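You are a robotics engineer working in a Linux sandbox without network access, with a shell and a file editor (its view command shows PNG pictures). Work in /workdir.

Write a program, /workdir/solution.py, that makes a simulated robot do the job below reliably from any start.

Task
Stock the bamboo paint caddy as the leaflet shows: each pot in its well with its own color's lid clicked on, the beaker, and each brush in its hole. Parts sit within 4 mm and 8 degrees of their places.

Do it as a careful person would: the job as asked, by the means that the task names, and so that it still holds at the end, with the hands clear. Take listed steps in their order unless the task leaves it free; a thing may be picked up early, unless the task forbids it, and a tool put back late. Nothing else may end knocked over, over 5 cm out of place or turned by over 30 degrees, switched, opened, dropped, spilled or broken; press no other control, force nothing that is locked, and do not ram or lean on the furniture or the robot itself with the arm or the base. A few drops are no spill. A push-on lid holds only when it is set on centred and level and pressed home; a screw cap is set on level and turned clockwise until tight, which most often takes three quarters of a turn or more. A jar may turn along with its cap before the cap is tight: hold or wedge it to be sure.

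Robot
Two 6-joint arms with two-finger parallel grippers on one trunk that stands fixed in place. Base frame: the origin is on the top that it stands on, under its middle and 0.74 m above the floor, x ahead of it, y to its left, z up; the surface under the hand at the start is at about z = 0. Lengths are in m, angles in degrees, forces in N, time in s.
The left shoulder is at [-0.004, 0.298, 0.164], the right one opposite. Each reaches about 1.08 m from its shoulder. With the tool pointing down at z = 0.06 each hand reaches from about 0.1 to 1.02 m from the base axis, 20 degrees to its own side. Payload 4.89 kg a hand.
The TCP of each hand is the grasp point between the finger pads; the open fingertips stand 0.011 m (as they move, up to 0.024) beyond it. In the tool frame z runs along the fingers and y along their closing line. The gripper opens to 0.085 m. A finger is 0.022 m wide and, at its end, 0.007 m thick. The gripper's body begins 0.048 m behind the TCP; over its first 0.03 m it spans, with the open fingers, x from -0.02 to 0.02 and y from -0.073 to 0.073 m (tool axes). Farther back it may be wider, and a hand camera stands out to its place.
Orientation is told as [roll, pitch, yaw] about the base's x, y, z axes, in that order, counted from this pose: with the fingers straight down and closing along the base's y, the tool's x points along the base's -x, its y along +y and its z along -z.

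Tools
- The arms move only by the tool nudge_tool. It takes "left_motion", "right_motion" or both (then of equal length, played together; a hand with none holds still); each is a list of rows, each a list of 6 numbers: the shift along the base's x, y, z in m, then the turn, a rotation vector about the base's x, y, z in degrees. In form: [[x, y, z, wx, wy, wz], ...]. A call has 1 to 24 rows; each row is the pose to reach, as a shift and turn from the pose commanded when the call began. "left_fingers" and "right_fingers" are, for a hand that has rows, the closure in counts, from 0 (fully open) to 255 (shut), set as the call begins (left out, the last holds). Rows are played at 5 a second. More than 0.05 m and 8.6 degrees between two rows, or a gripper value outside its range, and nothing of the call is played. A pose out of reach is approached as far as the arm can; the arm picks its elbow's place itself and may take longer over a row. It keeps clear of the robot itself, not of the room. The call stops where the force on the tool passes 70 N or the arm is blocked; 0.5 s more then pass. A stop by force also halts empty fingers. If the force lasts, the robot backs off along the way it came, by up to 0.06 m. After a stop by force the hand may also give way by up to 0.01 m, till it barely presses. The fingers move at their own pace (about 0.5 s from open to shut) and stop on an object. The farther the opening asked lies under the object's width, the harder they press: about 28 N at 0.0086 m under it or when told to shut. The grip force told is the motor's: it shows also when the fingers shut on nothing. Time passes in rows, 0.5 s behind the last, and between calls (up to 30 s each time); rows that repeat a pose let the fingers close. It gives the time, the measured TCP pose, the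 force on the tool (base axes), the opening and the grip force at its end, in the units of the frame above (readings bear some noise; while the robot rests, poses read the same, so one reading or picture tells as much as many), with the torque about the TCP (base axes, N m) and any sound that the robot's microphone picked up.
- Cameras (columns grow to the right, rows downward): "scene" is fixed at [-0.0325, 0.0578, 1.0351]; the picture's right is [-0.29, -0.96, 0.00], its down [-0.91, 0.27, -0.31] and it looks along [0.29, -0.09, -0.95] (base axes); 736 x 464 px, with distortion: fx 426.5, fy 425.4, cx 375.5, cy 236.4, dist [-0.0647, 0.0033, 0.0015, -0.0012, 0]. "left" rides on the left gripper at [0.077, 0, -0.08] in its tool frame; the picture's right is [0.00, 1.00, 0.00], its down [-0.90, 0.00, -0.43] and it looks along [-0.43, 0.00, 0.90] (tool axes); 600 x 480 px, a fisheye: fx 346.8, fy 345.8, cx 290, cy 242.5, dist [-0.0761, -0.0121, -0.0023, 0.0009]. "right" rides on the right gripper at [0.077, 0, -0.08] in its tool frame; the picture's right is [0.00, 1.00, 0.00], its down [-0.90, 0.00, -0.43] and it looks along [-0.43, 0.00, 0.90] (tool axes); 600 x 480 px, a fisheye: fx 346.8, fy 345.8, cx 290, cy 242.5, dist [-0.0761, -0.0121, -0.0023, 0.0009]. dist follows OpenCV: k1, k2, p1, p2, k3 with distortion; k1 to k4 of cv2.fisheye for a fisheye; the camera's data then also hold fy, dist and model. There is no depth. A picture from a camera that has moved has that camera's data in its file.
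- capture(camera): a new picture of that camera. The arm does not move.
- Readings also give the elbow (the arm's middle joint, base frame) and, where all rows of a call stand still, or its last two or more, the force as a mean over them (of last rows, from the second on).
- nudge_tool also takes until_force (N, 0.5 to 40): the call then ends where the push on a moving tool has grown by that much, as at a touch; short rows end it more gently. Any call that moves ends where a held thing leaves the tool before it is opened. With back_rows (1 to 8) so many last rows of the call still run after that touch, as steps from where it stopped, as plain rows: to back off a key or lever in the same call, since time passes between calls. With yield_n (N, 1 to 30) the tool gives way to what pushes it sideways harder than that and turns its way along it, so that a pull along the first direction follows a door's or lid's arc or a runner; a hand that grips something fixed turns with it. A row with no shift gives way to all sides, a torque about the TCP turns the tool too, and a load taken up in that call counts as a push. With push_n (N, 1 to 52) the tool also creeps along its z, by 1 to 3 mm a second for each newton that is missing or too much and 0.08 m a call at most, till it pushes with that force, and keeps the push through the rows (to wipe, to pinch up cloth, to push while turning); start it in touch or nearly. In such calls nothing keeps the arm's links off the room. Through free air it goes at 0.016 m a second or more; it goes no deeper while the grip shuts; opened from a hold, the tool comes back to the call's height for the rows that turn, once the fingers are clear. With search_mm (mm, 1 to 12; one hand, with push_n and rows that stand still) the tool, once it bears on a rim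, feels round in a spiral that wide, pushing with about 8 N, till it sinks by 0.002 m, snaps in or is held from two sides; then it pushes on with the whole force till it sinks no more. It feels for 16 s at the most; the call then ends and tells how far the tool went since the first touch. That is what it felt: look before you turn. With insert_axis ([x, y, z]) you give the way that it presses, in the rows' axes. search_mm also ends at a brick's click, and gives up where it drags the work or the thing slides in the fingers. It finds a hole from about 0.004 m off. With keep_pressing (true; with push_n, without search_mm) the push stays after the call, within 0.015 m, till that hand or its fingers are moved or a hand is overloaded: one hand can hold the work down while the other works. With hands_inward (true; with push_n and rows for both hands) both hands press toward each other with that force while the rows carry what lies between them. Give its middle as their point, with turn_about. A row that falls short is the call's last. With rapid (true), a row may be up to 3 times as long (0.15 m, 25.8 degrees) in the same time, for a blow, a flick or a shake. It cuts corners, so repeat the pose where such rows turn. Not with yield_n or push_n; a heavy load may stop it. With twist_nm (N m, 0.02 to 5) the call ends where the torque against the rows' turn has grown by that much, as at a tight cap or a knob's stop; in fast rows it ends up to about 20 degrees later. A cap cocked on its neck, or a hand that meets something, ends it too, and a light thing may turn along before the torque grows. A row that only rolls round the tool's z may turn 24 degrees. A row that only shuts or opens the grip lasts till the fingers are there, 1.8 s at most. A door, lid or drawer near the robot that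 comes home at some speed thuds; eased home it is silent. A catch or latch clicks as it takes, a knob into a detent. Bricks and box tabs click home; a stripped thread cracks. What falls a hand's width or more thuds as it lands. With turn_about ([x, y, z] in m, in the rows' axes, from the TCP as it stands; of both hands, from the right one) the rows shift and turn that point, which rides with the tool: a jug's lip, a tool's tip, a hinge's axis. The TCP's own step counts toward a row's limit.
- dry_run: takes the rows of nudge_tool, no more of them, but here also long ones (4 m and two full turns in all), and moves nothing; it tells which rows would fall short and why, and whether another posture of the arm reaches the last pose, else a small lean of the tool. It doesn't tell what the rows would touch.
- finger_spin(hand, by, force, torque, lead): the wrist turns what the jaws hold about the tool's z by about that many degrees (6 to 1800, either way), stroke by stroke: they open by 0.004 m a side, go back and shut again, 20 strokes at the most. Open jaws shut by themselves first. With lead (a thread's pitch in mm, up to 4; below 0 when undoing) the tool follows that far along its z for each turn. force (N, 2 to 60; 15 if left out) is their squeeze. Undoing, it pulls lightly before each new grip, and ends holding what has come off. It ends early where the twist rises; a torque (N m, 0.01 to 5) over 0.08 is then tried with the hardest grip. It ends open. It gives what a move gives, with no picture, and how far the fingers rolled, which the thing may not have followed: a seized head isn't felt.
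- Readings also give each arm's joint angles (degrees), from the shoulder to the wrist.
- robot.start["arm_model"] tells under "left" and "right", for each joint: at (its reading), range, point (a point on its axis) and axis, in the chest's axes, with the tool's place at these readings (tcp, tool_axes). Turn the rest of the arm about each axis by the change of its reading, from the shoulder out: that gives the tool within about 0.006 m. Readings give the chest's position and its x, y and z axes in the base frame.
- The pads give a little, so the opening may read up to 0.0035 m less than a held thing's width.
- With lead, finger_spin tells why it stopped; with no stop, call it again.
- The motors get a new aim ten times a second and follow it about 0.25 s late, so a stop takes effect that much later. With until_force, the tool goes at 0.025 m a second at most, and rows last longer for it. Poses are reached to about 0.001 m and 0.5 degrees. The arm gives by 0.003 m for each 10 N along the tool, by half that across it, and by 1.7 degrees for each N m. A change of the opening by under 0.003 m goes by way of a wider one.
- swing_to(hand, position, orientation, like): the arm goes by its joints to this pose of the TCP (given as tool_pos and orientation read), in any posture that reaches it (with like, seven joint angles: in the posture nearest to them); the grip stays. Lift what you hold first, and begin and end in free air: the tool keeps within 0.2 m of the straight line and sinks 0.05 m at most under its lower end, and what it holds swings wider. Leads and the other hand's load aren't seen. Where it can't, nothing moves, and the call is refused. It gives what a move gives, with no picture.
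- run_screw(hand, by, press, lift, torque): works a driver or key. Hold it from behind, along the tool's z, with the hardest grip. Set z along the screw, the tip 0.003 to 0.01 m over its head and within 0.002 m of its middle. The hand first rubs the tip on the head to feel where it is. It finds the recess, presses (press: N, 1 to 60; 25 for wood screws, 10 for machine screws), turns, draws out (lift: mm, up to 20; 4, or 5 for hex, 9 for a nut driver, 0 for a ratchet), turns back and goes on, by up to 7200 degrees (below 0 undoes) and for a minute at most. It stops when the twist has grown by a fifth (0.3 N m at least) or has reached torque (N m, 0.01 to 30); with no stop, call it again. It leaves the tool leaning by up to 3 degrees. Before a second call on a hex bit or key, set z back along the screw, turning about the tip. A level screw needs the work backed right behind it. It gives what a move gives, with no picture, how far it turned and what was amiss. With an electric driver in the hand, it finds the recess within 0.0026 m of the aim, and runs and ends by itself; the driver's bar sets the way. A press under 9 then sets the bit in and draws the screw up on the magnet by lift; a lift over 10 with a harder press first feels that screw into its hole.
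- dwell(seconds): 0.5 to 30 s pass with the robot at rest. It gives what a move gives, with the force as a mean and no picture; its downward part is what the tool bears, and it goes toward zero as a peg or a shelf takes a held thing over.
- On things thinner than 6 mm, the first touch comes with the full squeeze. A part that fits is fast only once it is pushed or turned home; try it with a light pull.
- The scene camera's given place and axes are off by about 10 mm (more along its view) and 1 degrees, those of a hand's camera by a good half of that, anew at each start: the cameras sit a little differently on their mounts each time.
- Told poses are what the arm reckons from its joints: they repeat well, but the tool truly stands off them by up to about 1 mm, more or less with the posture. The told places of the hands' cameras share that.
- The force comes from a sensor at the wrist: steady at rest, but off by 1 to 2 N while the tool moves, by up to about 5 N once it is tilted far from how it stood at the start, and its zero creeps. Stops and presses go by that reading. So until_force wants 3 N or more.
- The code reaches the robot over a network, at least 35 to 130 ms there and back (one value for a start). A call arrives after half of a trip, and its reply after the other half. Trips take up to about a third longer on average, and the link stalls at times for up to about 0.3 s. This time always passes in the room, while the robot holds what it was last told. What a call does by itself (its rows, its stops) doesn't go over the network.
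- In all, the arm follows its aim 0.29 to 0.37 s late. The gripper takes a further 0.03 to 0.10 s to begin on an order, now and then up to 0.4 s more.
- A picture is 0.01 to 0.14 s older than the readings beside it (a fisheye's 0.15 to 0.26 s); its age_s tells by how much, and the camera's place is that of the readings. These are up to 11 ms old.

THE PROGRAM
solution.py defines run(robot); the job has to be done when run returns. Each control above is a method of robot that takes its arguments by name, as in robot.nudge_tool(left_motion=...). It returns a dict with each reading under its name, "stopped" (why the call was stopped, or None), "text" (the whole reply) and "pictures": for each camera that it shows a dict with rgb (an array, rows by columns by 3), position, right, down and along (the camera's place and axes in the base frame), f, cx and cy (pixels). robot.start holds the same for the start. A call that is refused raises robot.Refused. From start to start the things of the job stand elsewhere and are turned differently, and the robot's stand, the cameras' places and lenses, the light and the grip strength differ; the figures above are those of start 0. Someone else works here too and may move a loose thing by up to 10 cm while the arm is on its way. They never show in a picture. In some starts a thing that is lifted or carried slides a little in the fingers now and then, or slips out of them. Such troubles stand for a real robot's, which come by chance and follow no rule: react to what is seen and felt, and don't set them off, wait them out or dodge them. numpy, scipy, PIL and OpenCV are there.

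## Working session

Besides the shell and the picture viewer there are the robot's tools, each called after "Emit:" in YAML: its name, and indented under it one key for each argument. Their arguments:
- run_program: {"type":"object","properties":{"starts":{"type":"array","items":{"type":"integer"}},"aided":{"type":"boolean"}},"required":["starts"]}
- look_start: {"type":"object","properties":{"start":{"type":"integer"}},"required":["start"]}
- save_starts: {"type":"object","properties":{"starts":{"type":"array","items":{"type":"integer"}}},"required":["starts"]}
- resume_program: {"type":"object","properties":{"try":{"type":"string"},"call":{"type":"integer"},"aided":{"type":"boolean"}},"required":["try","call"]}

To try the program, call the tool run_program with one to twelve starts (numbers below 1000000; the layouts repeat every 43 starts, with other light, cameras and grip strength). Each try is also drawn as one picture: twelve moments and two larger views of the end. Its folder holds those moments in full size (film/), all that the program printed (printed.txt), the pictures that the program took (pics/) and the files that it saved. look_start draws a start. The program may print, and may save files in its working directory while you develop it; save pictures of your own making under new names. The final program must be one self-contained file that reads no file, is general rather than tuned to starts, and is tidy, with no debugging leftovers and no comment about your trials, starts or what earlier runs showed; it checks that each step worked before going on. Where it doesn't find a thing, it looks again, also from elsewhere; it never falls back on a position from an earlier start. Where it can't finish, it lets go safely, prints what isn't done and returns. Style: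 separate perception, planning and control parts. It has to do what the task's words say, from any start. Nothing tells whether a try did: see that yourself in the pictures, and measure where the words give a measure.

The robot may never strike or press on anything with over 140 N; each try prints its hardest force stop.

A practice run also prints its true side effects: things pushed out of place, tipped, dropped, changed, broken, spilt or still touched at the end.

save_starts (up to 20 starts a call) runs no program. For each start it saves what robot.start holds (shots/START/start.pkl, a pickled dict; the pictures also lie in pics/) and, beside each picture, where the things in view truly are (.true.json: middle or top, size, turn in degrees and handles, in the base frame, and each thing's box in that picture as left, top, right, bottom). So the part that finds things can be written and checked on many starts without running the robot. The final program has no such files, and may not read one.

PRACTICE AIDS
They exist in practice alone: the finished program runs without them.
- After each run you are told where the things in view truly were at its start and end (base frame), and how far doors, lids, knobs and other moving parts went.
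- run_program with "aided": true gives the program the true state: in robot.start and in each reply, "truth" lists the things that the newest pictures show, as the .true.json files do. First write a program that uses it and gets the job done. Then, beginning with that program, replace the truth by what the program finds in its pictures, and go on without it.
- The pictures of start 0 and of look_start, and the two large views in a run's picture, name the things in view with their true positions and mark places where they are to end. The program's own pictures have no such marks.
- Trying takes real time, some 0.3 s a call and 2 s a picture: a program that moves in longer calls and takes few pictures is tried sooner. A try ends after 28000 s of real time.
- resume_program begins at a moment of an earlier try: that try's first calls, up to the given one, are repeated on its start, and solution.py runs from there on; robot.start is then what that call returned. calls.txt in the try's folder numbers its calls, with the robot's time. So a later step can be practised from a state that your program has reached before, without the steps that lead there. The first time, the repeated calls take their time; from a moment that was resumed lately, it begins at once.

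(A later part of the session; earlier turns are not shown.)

```bash
cd /workdir && sed -n 1,560p solution.py
```

```text
"""Stock the bamboo paint caddy as its leaflet shows.

Parts of this file:
  the kit and the robot   what the leaflet asks for, and the sizes of things
  perception              finds and measures things in the hand cameras' pictures
  planning                arm kinematics, clearances, choice of grasps and paths
  control                 motions, grips and guarded presses
  the job                 the leaflet's steps, each one checked
Lengths are in metres and angles in degrees, in the base frame unless told otherwise.
"""
import contextlib
import copy
import functools
import itertools
from dataclasses import dataclass, field, replace

import cv2
import numpy as np
from scipy.ndimage import gaussian_filter, gaussian_filter1d, maximum_filter
from scipy.optimize import least_squares
from scipy.sparse.csgraph import dijkstra
from scipy.spatial import KDTree
from scipy.spatial.transform import Rotation

# ======================================================================================
# The kit and the robot
# ======================================================================================

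UP = np.array([0.0, 0.0, 1.0])
HANDS = ("left", "right")

# The caddy's own frame has x toward the brush holes and y toward the beaker's row.
CADDY_HALF = np.array([0.155, 0.073])
CADDY_TOP = 0.024
SEAT_Z = 0.008
SEATS = {
    ("pot", "blue"): (-0.124, 0.034, 0.0196),
    ("pot", "teal"): (-0.059, 0.034, 0.0196),
    ("pot", "black"): (0.006, 0.034, 0.0196),
    ("beaker", "white"): (0.074, 0.034, 0.0230),
    ("pot", "yellow"): (-0.124, -0.038, 0.0196),
    ("pot", "orange"): (-0.059, -0.038, 0.0196),
    ("pot", "pink"): (0.006, -0.038, 0.0196),
    ("pot", "purple"): (0.071, -0.038, 0.0196),
    ("brush", "red"): (0.134, 0.046, 0.00565),
    ("brush", "green"): (0.134, 0.0, 0.00565),
    ("brush", "blue"): (0.134, -0.046, 0.00565),
}
BACK_ROW = ("black", "teal", "blue")
FRONT_ROW = ("purple", "pink", "orange", "yellow")
LEAFLET_STEPS = (
    [("pot", colour) for colour in BACK_ROW],
    [("pot", colour) for colour in FRONT_ROW],
    [("lid", colour) for colour in BACK_ROW],
    [("lid", colour) for colour in FRONT_ROW],
    [("beaker", "white")],
    [("brush", colour) for colour in ("blue", "green", "red")],
)
PARTS = sum(LEAFLET_STEPS, [])

WOOD_HUE = 33
PAINT_HUES = {"orange": 23, "yellow": 51, "teal": 184, "blue": 227, "purple": 270, "pink": 338}
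BRUSH_HUES = {"red": 3, "green": 121, "blue": 229}

# Lines that show on the parts, as (height above the foot, radius).
POT_PAINT, POT_RIM, POT_FOOT = [(0.0360, 0.0200), (0.0285, 0.0191)], (0.0355, 0.0209), (0.001, 0.0170)
POT_BODY = [(0.0, 0.0166), (0.027, 0.0204)]
LID_SIDE = [(0.0, 0.0249), (0.0073, 0.0251)]
BEAKER_RIM, BEAKER_WALL = (0.0625, 0.0260), [(0.0, 0.0208), (0.062, 0.0269)]
BRUSH_HANDLE, BRUSH_HEAD = [(0.0, 0.0035), (0.004, 0.0044), (0.012, 0.0049), (0.068, 0.0062)], 0.0497

PEG_RADIUS, PEG_TOP = 0.018, 0.026
LEAFLET_WIDTH, LEAFLET_LENGTH, LEAFLET_LEAN = 0.42, 0.312, 28.3
LEAFLET_PICTURE = (-0.101, 0.052)


@dataclass(frozen=True)
class Shape:
    """A round part: its size, where the fingers take it, and the heights of its foot."""
    height: float
    foot_radius: float
    radius: float
    grip_height: float
    grip_depth: float
    grip_width: float
    stock_z: float
    seated_z: float


POT = Shape(0.036, 0.0170, 0.0220, 0.034, 0.009, 0.0424, 0.0, SEAT_Z)
LID = Shape(0.0083, 0.0255, 0.0255, 0.004, 0.011, 0.0512, 0.0197, 0.0387)
BEAKER = Shape(0.062, 0.0210, 0.0270, 0.056, 0.004, 0.0536, 0.0, SEAT_Z)
BRUSHES = {
    "red": Shape(0.150, 0.005, 0.0090, 0.103, 0.009, 0.0144, 0.006, SEAT_Z),
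    "green": Shape(0.140, 0.005, 0.0065, 0.093, 0.009, 0.0120, 0.006, SEAT_Z),
    "blue": Shape(0.130, 0.005, 0.0065, 0.083, 0.009, 0.0120, 0.006, SEAT_Z),
}


@dataclass(frozen=True)
class Thing:
    """A part of the kit where it was last seen: the middle of its foot, and its axis."""
    kind: str
    colour: str
    foot: np.ndarray
    axis: np.ndarray = field(default_factory=UP.copy)
    fallen: bool = False

    @property
    def name(self):
        return self.kind, self.colour

    @property
    def shape(self):
        return {"pot": POT, "lid": LID, "beaker": BEAKER}.get(self.kind) or BRUSHES[self.colour]

    @property
    def middle(self):
        return self.at(self.shape.height / 2)

    @property
    def lean(self):
        return np.degrees(np.arccos(np.clip(self.axis[2], -1, 1)))

    def at(self, height):
        return self.foot + np.multiply.outer(height, self.axis)

    def rims(self, count=12, margin=0.0):
        """Points round both ends."""
        ends = ((0.0, self.shape.foot_radius), (self.shape.height, self.shape.radius))
        return np.vstack([circle(self.at(height), self.axis, radius + margin, count)[0] for height, radius in ends])


@dataclass
class World:
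    """What has been found so far; the caddy and the leaflet are frames [x, y, yaw].
    For a part that is lost, it holds the place near which to look for it.
    The tray's pegs are known from the lids that were taken off them."""
    things: dict = field(default_factory=dict)
    caddy: np.ndarray = None
    leaflet: np.ndarray = None
    seated: set = field(default_factory=set)
    lost: dict = field(default_factory=dict)
    clutter: np.ndarray = None
    pegs: list = field(default_factory=list)

    def lose(self, name, near):
        self.things.pop(name, None)
        self.seated.discard(name)
        self.lost[name] = near * [1, 1, 0]

    def find(self, thing):
        self.things[thing.name] = thing
        self.lost.pop(thing.name, None)

    def seat(self, name):
        """The part as it is to sit in the caddy."""
        kind, colour = name
        x, y, _ = SEATS["pot" if kind == "lid" else kind, colour]
        part = Thing(kind, colour, np.zeros(3))
        return replace(part, foot=from_frame(self.caddy, [x, y, part.shape.seated_z]))

    def move_caddy(self, caddy):
        self.caddy = caddy
        self.things.update({name: self.seat(name) for name in self.seated})


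MAST_PLATE = np.array(list(itertools.product((-0.03, 0.078), (-0.028, 0.028), (0.085, 0.110))))
MAX_OPENING = 0.085
TOOL_DOWN = np.diag([-1.0, 1.0, -1.0])
CAMERA_PLACE = np.array([0.077, 0.0, -0.08])
CAMERA_AXES = Rotation.from_euler("y", -25.5, degrees=True).as_matrix() @ np.array(
    [[0.0, -1.0, 0.0], [1.0, 0.0, 0.0], [0.0, 0.0, 1.0]])


def hue_of(name):
    kind, colour = name
    return (BRUSH_HUES if kind == "brush" else PAINT_HUES).get(colour)


def unit(vector):
    vector = np.asarray(vector, float)
    return vector / np.maximum(np.linalg.norm(vector, axis=-1, keepdims=True), 1e-12)


def apart(first, second):
    """The level distance between two places."""
    return np.linalg.norm(np.subtract(first[..., :2], second[..., :2]), axis=-1)


def wrap(angle):
    return (angle + 180.0) % 360.0 - 180.0


def level(angle):
    """Horizontal unit vectors at these angles from the base's x."""
    angle = np.radians(angle)
    return np.stack([np.cos(angle), np.sin(angle), np.zeros_like(angle)], axis=-1)


def bearing(vector):
    return np.degrees(np.arctan2(vector[..., 1], vector[..., 0]))


def turn(rotation_vector):
    return Rotation.from_rotvec(rotation_vector, degrees=True).as_matrix()


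def tool_axes(poses):
    """Tool axes of poses [x, y, z, yaw, tilt]; the tilt is about the fingers' closing line."""
    poses = np.asarray(poses, float)
    angles = poses[..., [4, 3]].reshape(-1, 2)
    axes = Rotation.from_euler("yz", angles, degrees=True).as_matrix() @ TOOL_DOWN
    return axes.reshape(poses.shape[:-1] + (3, 3))


def read_tool(reading, hand):
    """Position and axes of a tool as a reading tells them."""
    angles = reading[hand + "_orientation"]
    axes = Rotation.from_euler("xyz", angles, degrees=True).as_matrix() @ TOOL_DOWN
    return np.array(reading[hand + "_tool_pos"], float), axes


def from_frame(frame, points):
    """Base coordinates of points given in a frame [x, y, yaw] on the table."""
    return np.asarray(points, float) @ turn(frame[2] * UP).T + [frame[0], frame[1], 0.0]


def into_frame(frame, points):
    return (np.asarray(points, float) - [frame[0], frame[1], 0.0]) @ turn(frame[2] * UP)


def in_tool(thing, position, axes):
    return replace(thing, foot=(thing.foot - position) @ axes, axis=thing.axis @ axes)


def in_base(load, position, axes):
    return replace(load, foot=position + axes @ load.foot, axis=axes @ load.axis)


def fingertip_reach(opening):
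    """How far the fingertips stand beyond the TCP."""
    return 0.024 - 0.013 * (opening / MAX_OPENING) ** 3


def circle(centre, axis, radius, count):
    """Points round a circle, and the outward direction at each."""
    first = unit(np.cross(axis, [0.0, 1.0, 0.0] if abs(axis[1]) < 0.9 else UP))
    angles = np.linspace(0, 2 * np.pi, count, endpoint=False)[:, None]
    outward = np.cos(angles) * first + np.sin(angles) * np.cross(axis, first)
    return centre + radius * outward, outward


# ======================================================================================
# Perception
# ======================================================================================

class View:
    """One picture of a hand camera, with the pose of the tool that carried it."""

    def __init__(self, picture, position, axes, opening, mount, cast=None):
        self.rgb = cv2.GaussianBlur(np.asarray(picture["rgb"], np.float32), (0, 0), 0.7)
        self.focal = np.array([picture["f"], picture["fy"]])
        self.middle = np.array([picture["cx"], picture["cy"]])
        self.distortion = np.r_[np.asarray(picture["dist"], float)[::-1], 1.0]
        self.position, self.axes, self.opening = position, axes, opening
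        self.eye, self.eye_axes = self.camera(mount)
        self.free = self.unhidden()
        self.cast = colour_cast(self.rgb[self.free > 0][::7]) if cast is None else cast
        self.rgb /= self.cast

    def camera(self, mount):
        """The mount is the camera's shift and turn away from its nominal place, in its own axes."""
        return (self.position + self.axes @ (CAMERA_PLACE + CAMERA_AXES @ mount[:3]),
                self.axes @ CAMERA_AXES @ turn(mount[3:]))

    def mounted(self, mount):
        view = copy.copy(self)
        view.eye, view.eye_axes = self.camera(mount)
        return view

    def project(self, points):
        local = (points - self.eye) @ self.eye_axes
        across = np.maximum(np.hypot(local[..., 0], local[..., 1]), 1e-9)
        angle = np.minimum(np.arctan2(across, local[..., 2]), 1.35)
        scale = angle * np.polyval(self.distortion, angle ** 2) / across
        return self.middle + self.focal * local[..., :2] * scale[..., None]

    def unhidden(self):
        """Mask of the pixels that lie inside the lens's circle and are not covered by the gripper or the mast."""
        mask = np.zeros(self.rgb.shape[:2], np.uint8)
        cv2.circle(mask, self.middle.astype(int).tolist(), int(0.93 * self.focal[0]), 1, -1)
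        if (MAST_PLATE.mean(0) - self.eye) @ self.eye_axes[:, 2] > 0.02:
            self.fill(mask, MAST_PLATE, 0)
        half, tip = self.opening / 2, fingertip_reach(self.opening)
        sections = [(0.012, half - 0.001, half + 0.009, tip + 0.001), (0.012, half - 0.001, half + 0.016, tip - 0.036),
                    (0.019, half - 0.001, half + 0.033, tip - 0.040), (0.020, 0.003, 0.072, -0.075),
                    (0.020, -0.04, 0.04, -0.070)]
        for side in (-1, 1):
            for pair in itertools.pairwise(sections):
                corners = [(x, side * y, z) for width, inner, outer, z in pair for x in (-width, width) for y in (inner, outer)]
                self.fill(mask, self.position + np.array(corners) @ self.axes.T, 0)
        return mask

    def fill(self, mask, corners, value):
        cv2.fillConvexPoly(mask, cv2.convexHull(self.project(corners).round().astype(np.int32)), value)

    def covered_by(self, things):
        """Mask of the pixels that these things cover."""
        mask = np.zeros_like(self.free)
        for thing in things:
            self.fill(mask, thing.rims(16, 0.003), 1)
        return mask

    def colours(self, points):
        return lookup(self.rgb, self.project(points))

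    def sees(self, points, mask=None):
        return lookup(self.free if mask is None else mask, self.project(points), cv2.INTER_NEAREST) > 0


def lookup(image, pixels, interpolation=cv2.INTER_LINEAR):
    """Values of an image at an array of pixel positions; zero outside it."""
    grid = pixels.astype(np.float32).reshape(pixels.shape[0] if pixels.ndim > 1 else 1, -1, 2)
    return cv2.remap(image, grid, None, interpolation).reshape(pixels.shape[:-1] + image.shape[2:])


def tint(rgb):
    """The colour without its brightness: zero for grey."""
    shade = np.log(rgb + 12)
    return shade - shade.mean(-1, keepdims=True)


def colour_cast(pixels):
    """The colour of what is grey in truth, which the table, the wall and the paper are."""
    grey = np.zeros(3)
    for spread in (0.25, 0.12, 0.08):
        alike = np.linalg.norm(tint(pixels) - grey, axis=-1) < spread
        if alike.mean() > 0.05:
            grey = np.median(tint(pixels[alike]), axis=0)
    return np.exp(grey)


PROFILE_STEP = 0.25


def slope(profiles):
    """Change per pixel along profiles that run outward across an edge."""
    return gaussian_filter1d(profiles, 0.7 / PROFILE_STEP, axis=1, order=1, mode="nearest") / PROFILE_STEP


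def brightening(rgb):
    return slope(rgb[..., 0])


def whitening(rgb):
    return slope(rgb.min(-1))


def wood_ending(rgb):
    return slope(rgb[..., 2] - rgb[..., 0])


def any_change(rgb):
    change = slope(rgb)
    return np.linalg.norm(change - 0.4 * change.mean(-1, keepdims=True), axis=-1)


def bright_line(rgb):
    return -2 * slope(slope(rgb.mean(-1)))


def colour_ending(hue):
    """A cue for the end of this hue, which the end of wood does not give."""
    off = wrap(hue - WOOD_HUE)
    way = np.exp(-1j * np.radians(WOOD_HUE + np.sign(off) * max(abs(off), 80)))

    def cue(rgb):
        strength = (chroma(rgb) * way).real
        just_inside = np.roll(strength, int(3.5 / PROFILE_STEP), axis=1)
        return slope(-strength) * (just_inside > 0)

    return cue


def chroma(rgb):
    """Colours as complex numbers: the angle is the hue, and white glare adds nothing."""
    return rgb @ np.exp(2j * np.pi * np.arange(3) / 3).astype(np.complex64)


def colourfulness(rgb, hue):
    turned = chroma(rgb) * np.complex64(np.exp(-1j * np.radians(hue)))
    return np.maximum(turned.real - 1.5 * abs(turned.imag), 0)


@dataclass(frozen=True)
class Edge:
    """A line that is to show in a view; seen from there, its outer side is right of its direction."""
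    view: View
    points: np.ndarray
    directions: np.ndarray
    cue: callable
    shown: object = True

    def search(self, reach):
        """For each point: its pixel, the outward normal and the offset to the edge along it, both
        counted in tolerances, whether the point is in view, and whether an edge was found."""
        view = self.view
        pixels = view.project(self.points)
        normals = unit(view.project(self.points + 1e-4 * self.directions) - pixels)[:, ::-1] * [-1, 1]
        scale = view.focal[0] / np.linalg.norm(self.points.mean(0) - view.eye)
        tolerance = max(0.9, 0.0005 * scale)
        width = max(2.2 * tolerance, reach * scale)
        count = int(width / PROFILE_STEP) + 14
        steps = PROFILE_STEP * np.arange(-count, count + 1)
        rgb = lookup(view.rgb, pixels[:, None] + steps[:, None] * normals[:, None])
        response = self.cue(rgb / (rgb.mean((1, 2), keepdims=True) + 20))
        response *= (response == maximum_filter(response, (1, 5))) & (abs(steps) <= width)
        offsets = steps[(response * np.exp(-0.5 * (steps / width) ** 2)).argmax(1)]
        seen = view.sees(self.points) & self.shown
        clear = lookup(view.free, pixels + offsets[:, None] * normals, cv2.INTER_NEAREST) > 0
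        return pixels, normals / tolerance, offsets / tolerance, seen, seen & clear & (response.max(1) > 0.018)


@dataclass(frozen=True)
class Fit:
    """A fitted model; support is the share of its lines in view that truly show there."""
    value: object
    support: float
    in_view: float


def best_of(fits):
    return max(fits, key=lambda fit: fit.support)


def fit_edges(model, outline, spread, reach):
    """Varies the numbers of model(numbers), each about zero with its spread, till its outline lies on the edges."""
    spread = np.asarray(spread, float)
    numbers = np.zeros(len(spread))
    for width in reach * np.array([1.0, 0.7, 0.3, 0.0]):
        edges = outline(model(numbers * spread))
        pixels, normals, offsets, seen, found = map(np.concatenate, zip(*(edge.search(width) for edge in edges)))
        if found.sum() < 6:
            return Fit(model(numbers * spread), 0.0, 0.0)
        effects = []
        for nudge in 0.01 * np.eye(len(spread)):
            moved = [edge.view.project(edge.points) for edge in outline(model((numbers + nudge) * spread))]
            effects.append(((np.vstack(moved) - pixels) * normals).sum(1) / 0.01)
        effects, misses = np.transpose(effects), offsets
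        for scale in np.geomspace(max(0.8, np.percentile(abs(offsets[found]), 90)), 0.8, 12):
            weighted = effects.T * found / (1 + (misses / scale) ** 2) ** 2
            step = np.linalg.solve(weighted @ effects + np.eye(len(spread)), weighted @ offsets - numbers)
            misses = offsets - effects @ step
        numbers = numbers + step
    shares = np.concatenate([np.ones(len(edge.points)) * edge.shown / len(edge.points) for edge in edges])
    return Fit(model(numbers * spread), shares @ (found & (abs(misses) < 1)) / (shares @ seen), shares @ seen / shares.sum())


def caddy_outline(caddy, view):
    """The rims of the wells and holes, and the caddy's border against the table."""
    rings = [circle(from_frame(caddy, [x, y, CADDY_TOP]), UP, radius, 32 if radius > 0.01 else 12)
             for x, y, radius in SEATS.values()]
    points, outward = map(np.vstack, zip(*rings))
    corners = from_frame(caddy, [[*(CADDY_HALF * signs), CADDY_TOP] for signs in ((1, -1), (1, 1), (-1, 1), (-1, -1))])
    sides = np.roll(corners, -1, axis=0) - corners
    border = (corners + np.linspace(0.04, 0.96, 24)[:, None, None] * sides).reshape(-1, 3)
    directions = np.tile(unit(sides), (24, 1))
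    border[((view.eye - border) * np.cross(directions, UP)).sum(1) > 0, 2] = 0.0
    return [Edge(view, points, np.cross(UP, outward), brightening), Edge(view, border, directions, wood_ending)]


def fit_caddy(view, caddy, hiding=(), reach=0.008):
    covered = view.covered_by(hiding)

    def outline(frame):
        return [replace(edge, shown=~view.sees(edge.points, covered)) for edge in caddy_outline(frame, view)]

    return fit_edges(lambda change: caddy + change, outline, (0.01, 0.01, 4.0), reach)


MOUNT_SPREAD = (0.005, 0.005, 0.005, 0.6, 0.6, 0.6)


def fit_mount(views, caddy, mount, reach):
    """The caddy's frame and the camera's mount that agree best with these views of one camera."""
    def outline(value):
        return [edge for view in views for edge in caddy_outline(value[0], view.mounted(value[1]))]

    return fit_edges(lambda change: (caddy + change[:3], mount + change[3:]), outline, (0.02, 0.02, 4.0) + MOUNT_SPREAD, reach)


def ring_edge(view, thing, rings, cue, pick=np.argmax):
    """In each direction the outermost of these rings (height, radius), or the innermost with argmin."""
    _, outward = circle(thing.foot, thing.axis, 0.0, 40)
    heights, radii = np.transpose(rings)
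    eye = view.eye - thing.foot
    shown = pick((radii - (outward @ eye)[:, None]) / (eye @ thing.axis - heights), axis=1)
    return Edge(view, thing.at(heights[shown]) + radii[shown, None] * outward, np.cross(thing.axis, outward), cue)


def facing(view, thing):
    """Directions across a thing's axis: toward the camera, and to the camera's right."""
    aside = unit(np.cross(thing.axis, view.eye - thing.foot))
    return np.cross(aside, thing.axis), aside


def flank_edge(view, thing, profile, heights, cue):
    """Both flanks, at these heights, of a turned shape whose profile is given as (height, radius)."""
    toward, aside = facing(view, thing)
    radii, above = (np.interp(heights + rise, *np.transpose(profile))[:, None] for rise in (0.0, 0.001))
    flare = (above - radii) / 0.001
    eye = view.eye - thing.at(heights)
    cosine = np.clip((radii + flare * (eye @ thing.axis)[:, None]) / (eye @ toward)[:, None], -1, 1)
    outward = [cosine * toward + side * np.sqrt(1 - cosine ** 2) * aside for side in (-1, 1)]
    return Edge(view, np.vstack([thing.at(heights) + radii * way for way in outward]),
                np.vstack([side * (thing.axis + flare * way) for side, way in zip((-1, 1), outward)]), cue)


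def arc_edge(view, thing, height, radius, cue, sense=1):
    """The arc of a ring that faces the camera; its outer side is below it, or above it with sense -1."""
    toward, aside = facing(view, thing)
    angles = np.radians(np.linspace(-55, 55, 11))[:, None]
    outward = np.cos(angles) * toward + np.sin(angles) * aside
    return Edge(view, thing.at(height) + radius * outward, sense * np.cross(thing.axis, outward), cue)


def thing_outline(thing, view, sunk):
    """The lines of a part that show well; a sunk one has its foot hidden in a well or hole."""
    aslant = unit(view.eye - thing.at(thing.shape.height)) @ thing.axis < np.cos(np.radians(15))
    if thing.kind == "lid":
        return [ring_edge(view, thing, LID_SIDE, any_change)]
    if thing.kind == "pot":
        top = [ring_edge(view, thing, POT_PAINT, whitening, np.argmin), ring_edge(view, thing, [POT_RIM], bright_line)]
        side = [arc_edge(view, thing, *POT_FOOT, any_change)]
    elif thing.kind == "beaker":
        top = [ring_edge(view, thing, [BEAKER_RIM], bright_line)]
        side = [arc_edge(view, thing, *BEAKER_WALL[0], any_change),
                flank_edge(view, thing, BEAKER_WALL, np.linspace(0.018, 0.055, 10), any_change)]
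    else:
        cue, length = colour_ending(hue_of(thing.name)), thing.shape.height - BRUSH_HEAD
        profile = BRUSH_HANDLE + [(length, 0.0054)]
        top = []
        side = [arc_edge(view, thing, *profile[0], cue), arc_edge(view, thing, *profile[-1], cue, -1),
                flank_edge(view, thing, profile, np.linspace(0.028 if sunk else 0.006, length - 0.012, 16), cue)]
    return top + [replace(edge, shown=aslant) for edge in side[sunk:]]


def fit_thing(views, thing, reach, lean=0.3):
    """Fits a standing part to its outlines; its height is known, and its axis to within lean."""
    pivot = thing.shape.grip_height

    def fit_from(shift):
        def moved(change):
            axis = turn([*change[3:], 0.0]) @ thing.axis
            return replace(thing, foot=thing.at(pivot) + shift + change[:3] - pivot * axis, axis=axis)

        return fit_edges(moved, lambda part: [edge for view in views for edge in thing_outline(part, view, True)],
                         (reach, reach, 0.0003, lean, lean), reach)
```

```bash
cd /workdir && sed -n 560,1100p solution.py
```

```text
    fits = [fit_from(np.zeros(3))]
    if 0.15 < fits[0].support < 0.6:
        fits += [fit_from(reach * way) for way in level(np.arange(0.0, 360.0, 90.0))]
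    return best_of(fits)


def fit_load(view, load, slide, swing):
    """Fits a held part, given in the tool's frame: it may slide and swing along the pads, but hardly across them."""
    pivot = load.shape.grip_height

    def moved(change):
        axis = turn([*change[3:], 0.0]) @ load.axis
        return replace(load, foot=load.at(pivot) + change[:3] - pivot * axis, axis=axis)

    return fit_edges(moved, lambda part: thing_outline(in_base(part, view.position, view.axes), view, False),
                     (0.6 * slide, 0.0006, slide, 0.6, swing), 1.5 * slide)


TABLE_LOW, TABLE_HIGH = np.array([-0.12, -0.88]), np.array([0.80, 0.56])


def table_grid(step, around=None, within=None):
    """A grid of points on the whole table, or on the part of it around a place."""
    low, high = (TABLE_LOW, TABLE_HIGH) if around is None else (around[:2] - within, around[:2] + within)
    x, y = np.mgrid[low[0]:high[0]:step, low[1]:high[1]:step]
    return np.stack([x, y, 0 * x], -1)


def stencil_grid(step, within):
    count = int(within / step)
    x, y = np.mgrid[-count:count + 1, -count:count + 1] * step
    return np.stack([x, y, 0 * x], -1)


def correlate(image, stencil):
    return cv2.filter2D(image.astype(np.float32), -1, stencil.astype(np.float32), borderType=cv2.BORDER_CONSTANT)


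def peaks(scores, size, least, most):
    """Indices of the highest local maxima."""
    found = np.argwhere((scores == maximum_filter(scores, size)) & (scores > least))
    return [tuple(index) for index in found[np.argsort(-scores[tuple(found.T)])[:most]]]


def mosaic(views, points, measure):
    """The mean of a measure of the colour at these points, over the views that see them."""
    seen = np.array([view.sees(points) for view in views])
    return (seen * [measure(view.colours(points)) for view in views]).sum(0) / np.maximum(seen.sum(0), 1)


def woodiness(rgb):
    return np.clip(colourfulness(rgb, WOOD_HUE) / (rgb.max(-1) + 10), 0, 0.42)


def spot_caddy(views, around=None):
    """The frame of the bamboo-coloured rectangle, roughly, and maybe turned by half a turn."""
    step = 0.004
    grid = table_grid(step, around, 0.32)
    wood = mosaic(views, grid + CADDY_TOP * UP, woodiness)
    best = []
    for yaw in range(0, 180, 3):
        beyond = (abs(into_frame([0, 0, yaw], stencil_grid(step, 0.2))[..., :2]) - CADDY_HALF).max(-1)
        scores = correlate(wood, np.clip(-beyond / step, -1, 1) * (beyond < 0.02))
        index = np.unravel_index(scores.argmax(), scores.shape)
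        best.append((scores[index], *grid[index][:2], yaw))
    return np.array(max(best)[1:])


def calibrate(views, around):
    """Finds the empty caddy and the camera's mount from views of one camera; None if they do not agree."""
    alone = []
    for view in views:
        rough = spot_caddy([view], around)
        fits = [fit_mount([view], rough + [0, 0, flip], np.zeros(6), 0.012) for flip in (0, 180)]
        best = max(fits, key=lambda fit: fit.support)
        if best.support > 0.6 and best.in_view > 0.6:
            alone.append((view, *best.value))
    if len(alone) < 3:
        return None
    marks = np.array([[x, y, CADDY_TOP] for x, y, _ in SEATS.values()])

    def misses(numbers):
        gaps = [view.mounted(numbers[3:]).project(from_frame(numbers[:3], marks))
                - view.mounted(mount).project(from_frame(caddy, marks)) for view, caddy, mount in alone]
        return np.r_[np.ravel(gaps), numbers[3:] / MOUNT_SPREAD]

    numbers = least_squares(misses, np.r_[alone[0][1], np.zeros(6)], x_scale="jac").x
    return fit_mount([view for view, _, _ in alone], numbers[:3], numbers[3:], 0.002)


def ring_votes(view, grid, height, radius):
    """For each grid point, how well the edges in the picture follow a level ring above it."""
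    step = grid[1, 0, 0] - grid[0, 0, 0]
    points = grid + height * UP
    shade = np.log(view.colours(points) + 30)
    rise = cv2.Scharr(shade, -1, 0, 1, scale=1 / 32) + 1j * cv2.Scharr(shade, -1, 1, 0, scale=1 / 32)
    lines = gaussian_filter((rise ** 2).mean(-1), 0.7) * view.sees(points)
    lines /= abs(lines) + 0.0006
    offsets = stencil_grid(step, radius + 2 * step) @ [1, 1j, 0]
    ring = np.exp(-((abs(offsets) - radius) / step) ** 2 + 2j * np.angle(offsets))
    return (correlate(lines.real, ring.real) + correlate(lines.imag, ring.imag)) / abs(ring).sum()


def handle_votes(view, grid, brush):
    """For each grid point, how well a narrow streak of the brush's colour stands over it."""
    step = grid[1, 0, 0] - grid[0, 0, 0]
    disc = (np.linalg.norm(stencil_grid(step, 0.012), axis=-1) < 0.012).astype(np.uint8)
    likeness = np.minimum(colourfulness(view.rgb, hue_of(brush.name)) / (view.rgb.max(-1) + 20) / 0.3, 1) * view.free

    def streak(height):
        return cv2.morphologyEx(lookup(likeness, view.project(grid + brush.at(height))), cv2.MORPH_TOPHAT, disc)

    length = brush.shape.height - BRUSH_HEAD
    return np.mean([streak(height) for height in np.linspace(0.026, length - 0.012, 5)], 0) - 0.3 * streak(length + 0.004)


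def top_colour(view, thing):
    """The name of the colour of a pot's paint, of a lid or of the beaker; None if it is none of the kit's."""
    height = POT_PAINT[1][0] if thing.kind == "pot" else thing.shape.height
    rgb = view.colours(np.vstack([circle(thing.at(height), thing.axis, radius, 16)[0] for radius in (0.004, 0.008, 0.012, 0.015)]))
    saturation = chroma(rgb) / (rgb.max(-1) + 25)
    clear = saturation[np.argsort(abs(saturation))[len(rgb) // 3:]].mean()
    if abs(clear) < 0.19:
        return "white" if thing.kind == "beaker" else "black"
    off, name = min((abs(wrap(hue - np.angle(clear, deg=True))), name) for name, hue in PAINT_HUES.items())
    return name if off < 20 and thing.kind != "beaker" else None


def looks_right(view, thing):
    """Tells pots, lids and wells apart: a pot's rim is paler than what is round it, and a lid is plain."""
    def paleness(radius):
        return np.log(view.colours(circle(thing.at(thing.shape.height), thing.axis, radius, 32)[0]).min(-1) + 40)

    if thing.kind == "pot":
        return np.percentile(paleness(POT_RIM[1]) - paleness(POT_RIM[1] + 0.005), 35) > 0.02
    if thing.kind == "lid":
        return np.ptp(np.percentile([paleness(radius) for radius in (0.005, 0.010, 0.015, 0.021)], [10, 90])) < 0.55
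    return True


def sightings(view, sought, around=None, within=0.14):
    """Fits of all the upright parts like the sought one, with their feet at its height, that show in a view."""
    grid = table_grid(0.002, around, within)
    model = Thing(sought.kind, sought.colour, sought.foot[2] * UP)
    if sought.kind == "brush":
        votes = handle_votes(view, grid, model)
    else:
        height, radius = {"pot": (0.034, 0.0205), "lid": (0.004, 0.0252), "beaker": BEAKER_RIM}[sought.kind]
        votes = ring_votes(view, grid, sought.foot[2] + height, radius)
    found = []
    for index in peaks(votes, 11, 0.35, 24 if sought.kind in ("pot", "lid") else 6):
        thing = replace(model, foot=grid[index] + model.foot)
        if thing.kind != "brush":
            thing = replace(thing, colour=top_colour(view, thing) if unit(view.eye - thing.foot)[2] > 0.62 else None)
        if thing.colour is not None:
            found.append(fit_thing([view], thing, 0.003))
    return [fit for fit in found if fit.support > 0.7 and fit.in_view > 0.75 and looks_right(view, fit.value)]


def stock_sightings(view, names, leaflet):
    """Sightings of parts like these as they stand in stock, other than in the leaflet's pictures."""
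    models = {(kind, colour if kind == "brush" else None) for kind, colour in names}
    models = [Thing(*name, Thing(*name, UP).shape.stock_z * UP) for name in models]
    return [fit for model in models for fit in sightings(view, model) if not on_leaflet(fit.value.foot, leaflet)]


def on_leaflet(place, leaflet):
    behind, across, _ = into_frame(leaflet, place)
    return behind > 0 and abs(across) < LEAFLET_WIDTH / 2


def sheet_points(leaflet, across, up):
    """Points on the leaflet's leaning sheet; its frame lies in the middle of the lower edge."""
    across, up = np.broadcast_arrays(across, up)
    lean = np.radians(LEAFLET_LEAN)
    return from_frame(leaflet, np.stack([up * np.sin(lean), across, up * np.cos(lean)], -1))


def find_leaflet(views):
    """Finds the leaflet by its pale lower edge and by the caddy's brown picture above that; None if it is not there."""
    step, half = 0.004, LEAFLET_WIDTH / 2
    grid = table_grid(step)
    picture = sheet_points(np.zeros(3), *LEAFLET_PICTURE)
    pale = mosaic(views, grid, lambda rgb: rgb.min(-1) / 200)
    rise = np.minimum(np.roll(pale, -2, axis=0) - np.roll(pale, 2, axis=0), 0.2) * (np.roll(pale, 2, axis=0) > 0)
    wood = mosaic(views, grid + picture[2] * UP, woodiness)
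    guesses = []
    for yaw in range(-21, 22, 3):
        x, y, _ = np.moveaxis(into_frame([0, 0, yaw], stencil_grid(step, 0.24)), -1, 0)
        edge = (abs(x) < step) & (abs(y) < half)
        panel = (abs(x - picture[0]) < 0.015) & (abs(y - picture[1]) < 0.072)
        scores = np.maximum(correlate(rise, edge / edge.sum()), 0) * correlate(wood, panel / panel.sum())
        guesses += [(scores[index], *grid[index][:2], yaw) for index in peaks(scores, 21, 0, 2)]

    def outline(leaflet):
        across, up = np.linspace(-0.2, 0.2, 30), np.linspace(0.01, 0.15, 15)
        lines = [sheet_points(leaflet, *line) for line in ((across, 0), (half, up), (-half, up[::-1]))]
        return [Edge(view, line, unit(np.gradient(line, axis=0)), whitening) for line in lines for view in views]

    for _, *guess in sorted(guesses, reverse=True)[:3]:
        fit = fit_edges(lambda change: guess + change, outline, (0.02, 0.02, 4.0), 0.015)
        if fit.support > 0.3 and fit.in_view > 0.1:
            return fit.value
    return None


def find_clutter(views, world):
    """Places that no view shows as the plain grey table, other than under the caddy and the parts."""
    grid = table_grid(0.01)
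    plain = mosaic(views, grid, lambda rgb: np.linalg.norm(tint(rgb), axis=-1) < 0.11)
    places = grid[plain < 0.3]
    gaps = [apart(places, thing.foot) - thing.shape.radius for thing in world.things.values() if thing.shape.stock_z == 0]
    beyond_caddy = (abs(into_frame(world.caddy, places)[:, :2]) - CADDY_HALF).max(1)
    return places[np.min(gaps + [beyond_caddy], 0) > 0.025]


def agreed(fits):
    """The parts that the sightings agree on best, by name, no two of them at one place."""
    def weight(thing):
        return sum(fit.support - 0.6 for fit in fits if fit.value.name == thing.name and apart(fit.value.foot, thing.foot) < 0.015)

    things = {}
    for fit in sorted(fits, key=lambda fit: weight(fit.value) + fit.support, reverse=True):
        thing = fit.value
        if weight(thing) > 0.25 and all(apart(thing.foot, known.foot) > 0.032 for known in things.values()):
            things.setdefault(thing.name, thing)
    return things


def confirm(view, thing, reach=0.005):
    """The part as it shows near where it is expected; None if it is not there."""
    fit = fit_thing([view], thing, reach)
    if fit.support > 0.55 and fit.in_view > 0.5 and (thing.kind == "brush" or top_colour(view, fit.value) == thing.colour):
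        return fit.value
    return None


def follow_up(view, thing):
    """The part where it is expected, or else where it has been pushed to; None if the view does not show it."""
    found = confirm(view, thing)
    if found is None:
        fits = [fit for fit in sightings(view, thing, thing.foot) if fit.value.name == thing.name]
        found = best_of(fits).value if fits else None
    return found


def follow_up_load(view, load):
    """Fits the held part; that it has slid in the fingers is believed only if the picture is clearly for it."""
    best = fit_load(view, load, 0.0005, 0.4)
    for sunk, slide, swing in ((0.0, 0.003, 4.0), (0.007, 0.003, 4.0), (0.014, 0.003, 4.0), (0.0, 0.008, 12.0)):
        if best.support < (0.75 if sunk else 0.9):
            fit = fit_load(view, replace(load, foot=load.at(-sunk)), slide, swing)
            best = fit if fit.support > best.support + 0.1 else best
    return best


def between_pads(load):
    """A part, given in the tool's frame, as the closing pads centre and align it."""
    along_pads = np.array([1.0, 0.0, 1.0])
    axis = unit(load.axis * along_pads)
    return Thing(*load.name, load.at(load.shape.grip_height) * along_pads - load.shape.grip_height * axis, axis)


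def with_foot_at(load, position, axes, height):
    """The held part, moved along the camera's line of sight till its foot is at a height that was felt."""
    sight = load.foot - CAMERA_PLACE
    return replace(load, foot=load.foot + sight * (height - in_base(load, position, axes).foot[2]) / (axes @ sight)[2])


def follow_up_caddy(view, caddy, hiding):
    """The caddy where it is expected, or else where it has been pushed to; None if the view does not show it."""
    fit = fit_caddy(view, caddy, hiding, 0.004)
    if fit.support > 0.6 and fit.in_view > 0.1:
        return fit.value
    rough = spot_caddy([view], caddy)
    rough[2] = caddy[2] + wrap(2 * (rough[2] - caddy[2])) / 2
    fit = fit_caddy(view, rough, [replace(thing, foot=from_frame(rough, into_frame(caddy, thing.foot))) for thing in hiding], 0.012)
    return fit.value if fit.support > 0.6 and fit.in_view > 0.5 else None


def colour_mask(view, name):
    """Mask of the pixels that have a part's colour."""
    _, colour = name
    saturation = chroma(view.rgb) / (view.rgb.max(-1) + 25)
    if colour in ("black", "white"):
        grey = np.clip(view.rgb.mean(-1), 0, 255).astype(np.uint8)
        grey[view.free == 0] = np.median(grey[view.free > 0])
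        contrast = np.log((grey + 20.0) / (cv2.medianBlur(grey, 201) + 20.0))
        alike = (abs(saturation) < 0.15) & (contrast > 0.1 if colour == "white" else contrast < -0.4)
    else:
        off = abs(wrap(np.angle(saturation, deg=True) - np.reshape([hue_of(name), WOOD_HUE], (2, 1, 1))))
        alike = (abs(saturation) > 0.3) & (off[0] < np.minimum(off[1], 16))
    return cv2.morphologyEx(alike * view.free, cv2.MORPH_OPEN, np.ones((3, 3)))


def blobs(mask, grid, least, most):
    """The middles and areas of the patches of a mask over a grid whose areas lie between two bounds."""
    step = grid[1, 0, 0] - grid[0, 0, 0]
    _, _, stats, middles = cv2.connectedComponentsWithStats(mask.astype(np.uint8))
    return [(grid[0, 0] + step * np.array([row, column, 0.0]), area)
            for (column, row), area in zip(middles[1:], stats[1:, -1] * step ** 2) if least < area < most]


def standing_heights(name):
    return sorted({0.0, Thing(*name, UP).shape.stock_z, CADDY_TOP})


def seated_guesses(seat):
    """A part in its seat; a brush has so much play in its hole that it may lean to any side."""
    ways = level(np.arange(0.0, 360.0, 60.0)) if seat.kind == "brush" else []
    return [seat] + [replace(seat, axis=turn(4 * way) @ UP) for way in ways]


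def likely_places(view, name, world):
    """Places where a lost part may be, as a view shows them, the likeliest first."""
    fits = [fit for height in standing_heights(name) for fit in sightings(view, Thing(*name, height * UP))]
    standing = [fit.value for fit in sorted(fits, key=lambda fit: -fit.support) if fit.value.name == name][:1]
    standing += itertools.islice(filter(None, (confirm(view, guess, 0.004) for guess in seated_guesses(world.seat(name)))), 1)
    grid = table_grid(0.002) + 0.02 * UP
    patches = [middle for middle, _ in blobs(view.sees(grid, colour_mask(view, name)), grid, 0.0003, 0.006)]
    alike = [thing for thing in world.things.values() if thing.colour == name[1] and name[0] != "lid"]
    places = [thing.middle for thing in standing if looks_right(view, thing)]
    places += sorted(patches, key=lambda place: apart(place, world.lost[name]))
    return [place for place in places if not on_leaflet(place, world.leaflet)
            and all(apart(place, thing.middle) > 0.015 for thing in alike)][:4]


def body_profile(thing):
    """The stretch of a part that has its colour, as (height, radius) at both ends."""
    if thing.kind == "brush":
        return np.array([(0.001, 0.0046), (thing.shape.height - BRUSH_HEAD, 0.0062)])
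    return np.array({"pot": POT_BODY, "lid": LID_SIDE, "beaker": BEAKER_WALL}[thing.kind])


def body_outline(thing, view):
    """The outline of that stretch and the rim of the mouth, from whatever side they are seen."""
    profile = body_profile(thing)
    cue = {"white": any_change, "black": brightening}.get(thing.colour) or colour_ending(hue_of(thing.name))
    flare = np.divide(*(profile[1] - profile[0])[::-1])
    edges = []
    for sense, (height, radius) in zip((-1, 1), profile):
        points, outward = circle(thing.at(height), thing.axis, radius, 40 if radius > 0.01 else 12)
        end_shows = sense * (view.eye - thing.at(height)) @ thing.axis > 0
        side_shows = ((view.eye - points) * (outward - flare * thing.axis)).sum(1) > 0
        shown = side_shows if thing.kind in ("pot", "brush") and sense > 0 else side_shows ^ end_shows
        edges.append(Edge(view, points, np.where(side_shows, -sense, sense)[:, None] * np.cross(thing.axis, outward), cue, shown))
    steepness = unit(view.eye - thing.middle) @ thing.axis
    if thing.kind != "lid":
        edges.append(replace(flank_edge(view, thing, profile, np.linspace(*profile[:, 0], 12)[1:-1], cue), shown=abs(steepness) < 0.85))
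    if thing.kind in ("pot", "beaker"):
        rim = ring_edge(view, thing, [POT_RIM if thing.kind == "pot" else BEAKER_RIM], bright_line)
        edges.append(replace(rim, shown=(steepness > 0.2) & ~side_shows))
    if thing.kind == "pot":
        edges.append(replace(ring_edge(view, thing, POT_PAINT, whitening, np.argmin), shown=steepness > 0.35))
    return edges


def fit_body(views, thing, reach):
    """Fits a part that may lie in any way."""
    pivot = body_profile(thing)[:, 0].mean()
    _, across = circle(thing.foot, thing.axis, 0.0, 4)

    def moved(change):
        axis = turn(change[3:] @ across[:2]) @ thing.axis
        return replace(thing, foot=thing.at(pivot) + change[:3] - pivot * axis, axis=axis)

    return fit_edges(moved, lambda part: [edge for view in views for edge in body_outline(part, view)],
                     (reach, reach, reach, 15.0, 15.0), reach)


def body_guesses(views, name, place):
    """The part turned every way about the middle of the patch of its colour, at the height where the views agree on that."""
    masks = [cv2.dilate(colour_mask(view, name), None, iterations=2 * (name[0] == "brush")) for view in views]

    def coloured(points):
        return np.mean([view.sees(points, mask) | ~view.sees(points) for view, mask in zip(views, masks)], 0)

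    grids = [table_grid(0.0015, place, 0.08) + height * UP for height in np.arange(0.003, 0.09, 0.003)]
    patches = [patch for grid in grids for patch in blobs(coloured(grid) == 1, grid, 0.0002, 0.006)]
    middle, _ = max(patches, key=lambda patch: patch[1] * (apart(patch[0], place) < 0.03), default=(place, 0))
    heights = body_profile(Thing(*name, place))[:, 0]
    leans, turns = {"brush": (range(40, 141, 4), 180), "lid": ((0, 35), 6)}.get(name[0], ((0, 40, 81, 135, 180), 12))
    axes = np.array([turn(lean * way) @ UP for lean in leans for way in level(np.arange(turns if lean % 180 else 1) * 360 / turns)])
    if name[0] == "brush":
        shares = coloured(middle + np.linspace(*heights - heights.mean(), 21)[:, None, None] * axes).mean(0)
        axes = np.outer((1, -1), axes[np.argmax(shares - 0.05 * abs(axes[:, 2]))])
    pivots = heights.mean() + 0.4 * np.ptp(heights) * axes[:, 2] * (name[0] != "brush")
    return [Thing(*name, middle - pivot * axis, axis) for pivot, axis in zip(pivots, axes)]


def shows_hollow(views, lid):
    """Whether a lid turns its hollow side to the views, which is shaded along its wall."""
    def shade(radius):
        ring, _ = circle(lid.at(LID.height), lid.axis, radius, 48)
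        return np.mean([np.median(np.log(view.colours(ring).mean(-1) + 5)) for view in views])

    return shade(0.0212) - shade(0.014) < -0.08


def has_colour(views, thing):
    """Whether the views show a part's colour where its body is; the beaker's white is too much like the table for that."""
    (low, _), (high, _) = body_profile(thing)
    points = thing.at(np.linspace((low + high) / 2 if thing.lean > 60 else 0.9 * high, 0.9 * high, 5))
    return thing.kind == "beaker" or np.mean([view.sees(points, colour_mask(view, thing.name)) for view in views]) > 0.3


def settled(thing):
    """A fitted part, set upright or on its head if it nearly is, and marked as fallen unless it stands as in stock or in its seat."""
    if thing.lean < 5 or thing.kind != "brush" and not 9 < thing.lean < 171:
        axis = thing.axis if thing.kind == "brush" else np.sign(thing.axis[2]) * UP
        thing = replace(thing, foot=thing.middle - thing.shape.height / 2 * axis, axis=axis)
    usual = [thing.shape.stock_z, thing.shape.seated_z]
    height = min(usual + standing_heights(thing.name), key=lambda height: abs(height - thing.foot[2]))
    if thing.lean < 5 and abs(height - thing.foot[2]) < 0.002:
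        return replace(thing, foot=np.r_[thing.foot[:2], height], fallen=height not in usual)
    return replace(thing, fallen=True)


def fit_anyhow(views, seat, place):
    """The part that belongs in a seat, however it stands or lies near a place; None if the views do not show it there."""
    name = seat.name
    if seat.kind != "lid":
        guesses = [Thing(*name, np.r_[place[:2], height]) for height in standing_heights(name) + [SEAT_Z]]
        guesses += seated_guesses(seat) if apart(place, seat.foot) < 0.04 else []
        fit = best_of(fit_thing(views, guess, 0.004, lean=2.0) for guess in guesses)
        if fit.support > 0.65 and fit.in_view > 0.3:
            return settled(fit.value)
    fits = sorted((fit_body(views, guess, 0.008) for guess in body_guesses(views, name, place)), key=lambda fit: fit.support)
    fit = best_of(fit_body(views, fit.value, 0.003) for fit in fits[-3:])
    thing = fit.value
    may_be_sunk = thing.kind == "pot" and thing.lean < 60
    if fit.support < (0.52 if may_be_sunk else 0.6) or thing.rims()[:, 2].min() < -0.009 or not has_colour(views, thing):
        return None
    if thing.kind == "lid" and shows_hollow(views, thing):
        thing = replace(thing, foot=thing.at(LID.height), axis=-thing.axis)
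    return settled(thing)


# ======================================================================================
# Planning
# ======================================================================================

UPPER_ARM, FOREARM, WRIST_LINK, TOOL_LENGTH = 0.425, 0.392, 0.100, 0.242
SHOULDER_OFFSET, FOREARM_OFFSET, WRIST_OFFSET = 0.138, 0.007, 0.134


class Arm:
    """Closed-form kinematics of one arm, elbow up, in the posture that it starts in."""

    def __init__(self, start, hand):
        model = start["arm_model"][hand]
        points = np.array(model["point"]) + start["chest position"]
        self.shoulder = points[0]
        self.side = np.sign((points[5] - points[0]) @ model["axis"][1])

    def to_polar(self, poses):
        """Poses as [heading, wrist reach, TCP height, yaw from the heading, tilt]."""
        poses = np.asarray(poses, float)
        wrist = poses[..., :3] - TOOL_LENGTH * tool_axes(poses)[..., 2] - self.shoulder
        reach = np.sqrt(np.maximum(wrist[..., 0] ** 2 + wrist[..., 1] ** 2 - WRIST_OFFSET ** 2, 0))
        heading = wrap(bearing(wrist) - self.side * np.degrees(np.arctan2(WRIST_OFFSET, reach)))
        return np.stack([heading, reach, poses[..., 2], wrap(poses[..., 3] - heading), poses[..., 4]], -1)

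    def from_polar(self, polar):
        heading, reach, height, yaw, tilt = np.moveaxis(np.asarray(polar, float), -1, 0)
        poses = np.stack([0 * height, 0 * height, height, yaw + heading, tilt], -1)
        wrist = reach[..., None] * level(heading) + self.side * WRIST_OFFSET * level(heading + 90)
        poses[..., :2] = (self.shoulder + wrist + TOOL_LENGTH * tool_axes(poses)[..., 2])[..., :2]
        return poses

    def posture(self, poses):
        """For each pose: whether the arm takes it with ease, and its links as capsules."""
        heading, reach, _, yaw, _ = self.to_polar(poses).T
        along = tool_axes(poses)[..., 2]
        ahead, aside = level(heading), self.side * level(heading + 90)
        wrist = poses[:, :3] - TOOL_LENGTH * along
        link = unit(np.cross(along, level(heading + 90)))
        knuckle = wrist - WRIST_LINK * link
        forearm_end = knuckle - (WRIST_OFFSET - FOREARM_OFFSET) * aside
        out = ((knuckle - self.shoulder) * ahead).sum(1)
        rise = knuckle[:, 2] - self.shoulder[2]
        span = np.hypot(out, rise)
        cosine = (UPPER_ARM ** 2 + span ** 2 - FOREARM ** 2) / (2 * UPPER_ARM * np.maximum(span, 1e-6))
        pitch = (np.arctan2(rise, out) + np.arccos(np.clip(cosine, -1, 1)))[:, None]
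        shoulder = np.broadcast_to(self.shoulder, wrist.shape)
        elbow = shoulder + UPPER_ARM * (np.cos(pitch) * ahead + np.sin(pitch) * UP)
        easy = (reach > 0.09) & (span > 0.16) & (span < 0.805) & (abs(yaw) < 160) & (abs(heading) < 165)
        links = {
            "base": (shoulder * [1, 1, 0], shoulder + 0.02 * UP, 0.072),
            "shoulder": (shoulder, shoulder + (SHOULDER_OFFSET + 0.01) * aside, 0.070),
            "upper arm": (shoulder + SHOULDER_OFFSET * aside, elbow + SHOULDER_OFFSET * aside, 0.055),
            "elbow": (elbow + FOREARM_OFFSET * aside, elbow + (SHOULDER_OFFSET + 0.01) * aside, 0.068),
            "forearm": (elbow + FOREARM_OFFSET * aside, forearm_end, 0.045),
            "wrist 1": (forearm_end - 0.025 * aside, knuckle, 0.045),
            "wrist 2": (knuckle - 0.025 * link, wrist, 0.045),
            "wrist 3": (wrist - 0.025 * along, wrist + 0.07 * along, 0.045),
        }
        return easy, links


def hand_balls(opening):
    """The gripper with its camera as balls [x, y, z, radius] in the tool frame."""
    half = opening / 2
    tip = fingertip_reach(opening)
    balls = [(0, 0, z, 0.040) for z in (-0.09, -0.12, -0.15)]
    balls += [(0.080, 0, -0.101, 0.028), (0.05, 0, -0.12, 0.02), (-0.045, 0, -0.094, 0.026), (-0.045, 0, -0.116, 0.026)]
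    for side in (-1, 1):
        balls += [(x, side * (half + 0.004), tip - 0.004, 0.005) for x in (-0.007, 0.0, 0.007)]
        balls += [(x, side * (half + 0.006), tip - back, 0.007) for x in (-0.006, 0.006) for back in (0.016, 0.028)]
        balls += [(x, side * (half + 0.019), tip - 0.048, 0.015) for x in (-0.006, 0.006)]
        balls += [(0, side * (0.6 * half + 0.028), -0.052, 0.022), (0, side * (0.3 * half + 0.040), -0.076, 0.024)]
    return np.array(balls)


def capsule_gap(points, start, end, radius):
    """Distance from points to the surface of a capsule."""
    axis = end - start
    share = ((points - start) * axis).sum(-1) / np.maximum((axis * axis).sum(-1), 1e-12)
    return np.linalg.norm(points - start - np.clip(share, 0, 1)[..., None] * axis, axis=-1) - radius


def link_balls(links, names):
    """Balls strung along these links: centres (pose, ball, 3) and radii."""
    centres, radii = [], []
    for name in names:
        start, end, radius = links[name]
        count = 9 if name in ("upper arm", "forearm") else 4
        centres += [start + share * (end - start) for share in np.linspace(0, 1, count)]
        radii += [radius] * count
    return np.stack(centres, 1), np.array(radii)


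def corner_gap(*beyond):
    """Distance to a solid, from the distances beyond its faces."""
    beyond = np.stack(beyond)
    return np.linalg.norm(np.maximum(beyond, 0), axis=0) + np.minimum(beyond.max(0), 0)


def thing_gap(points, thing):
    offset = points - thing.middle
```

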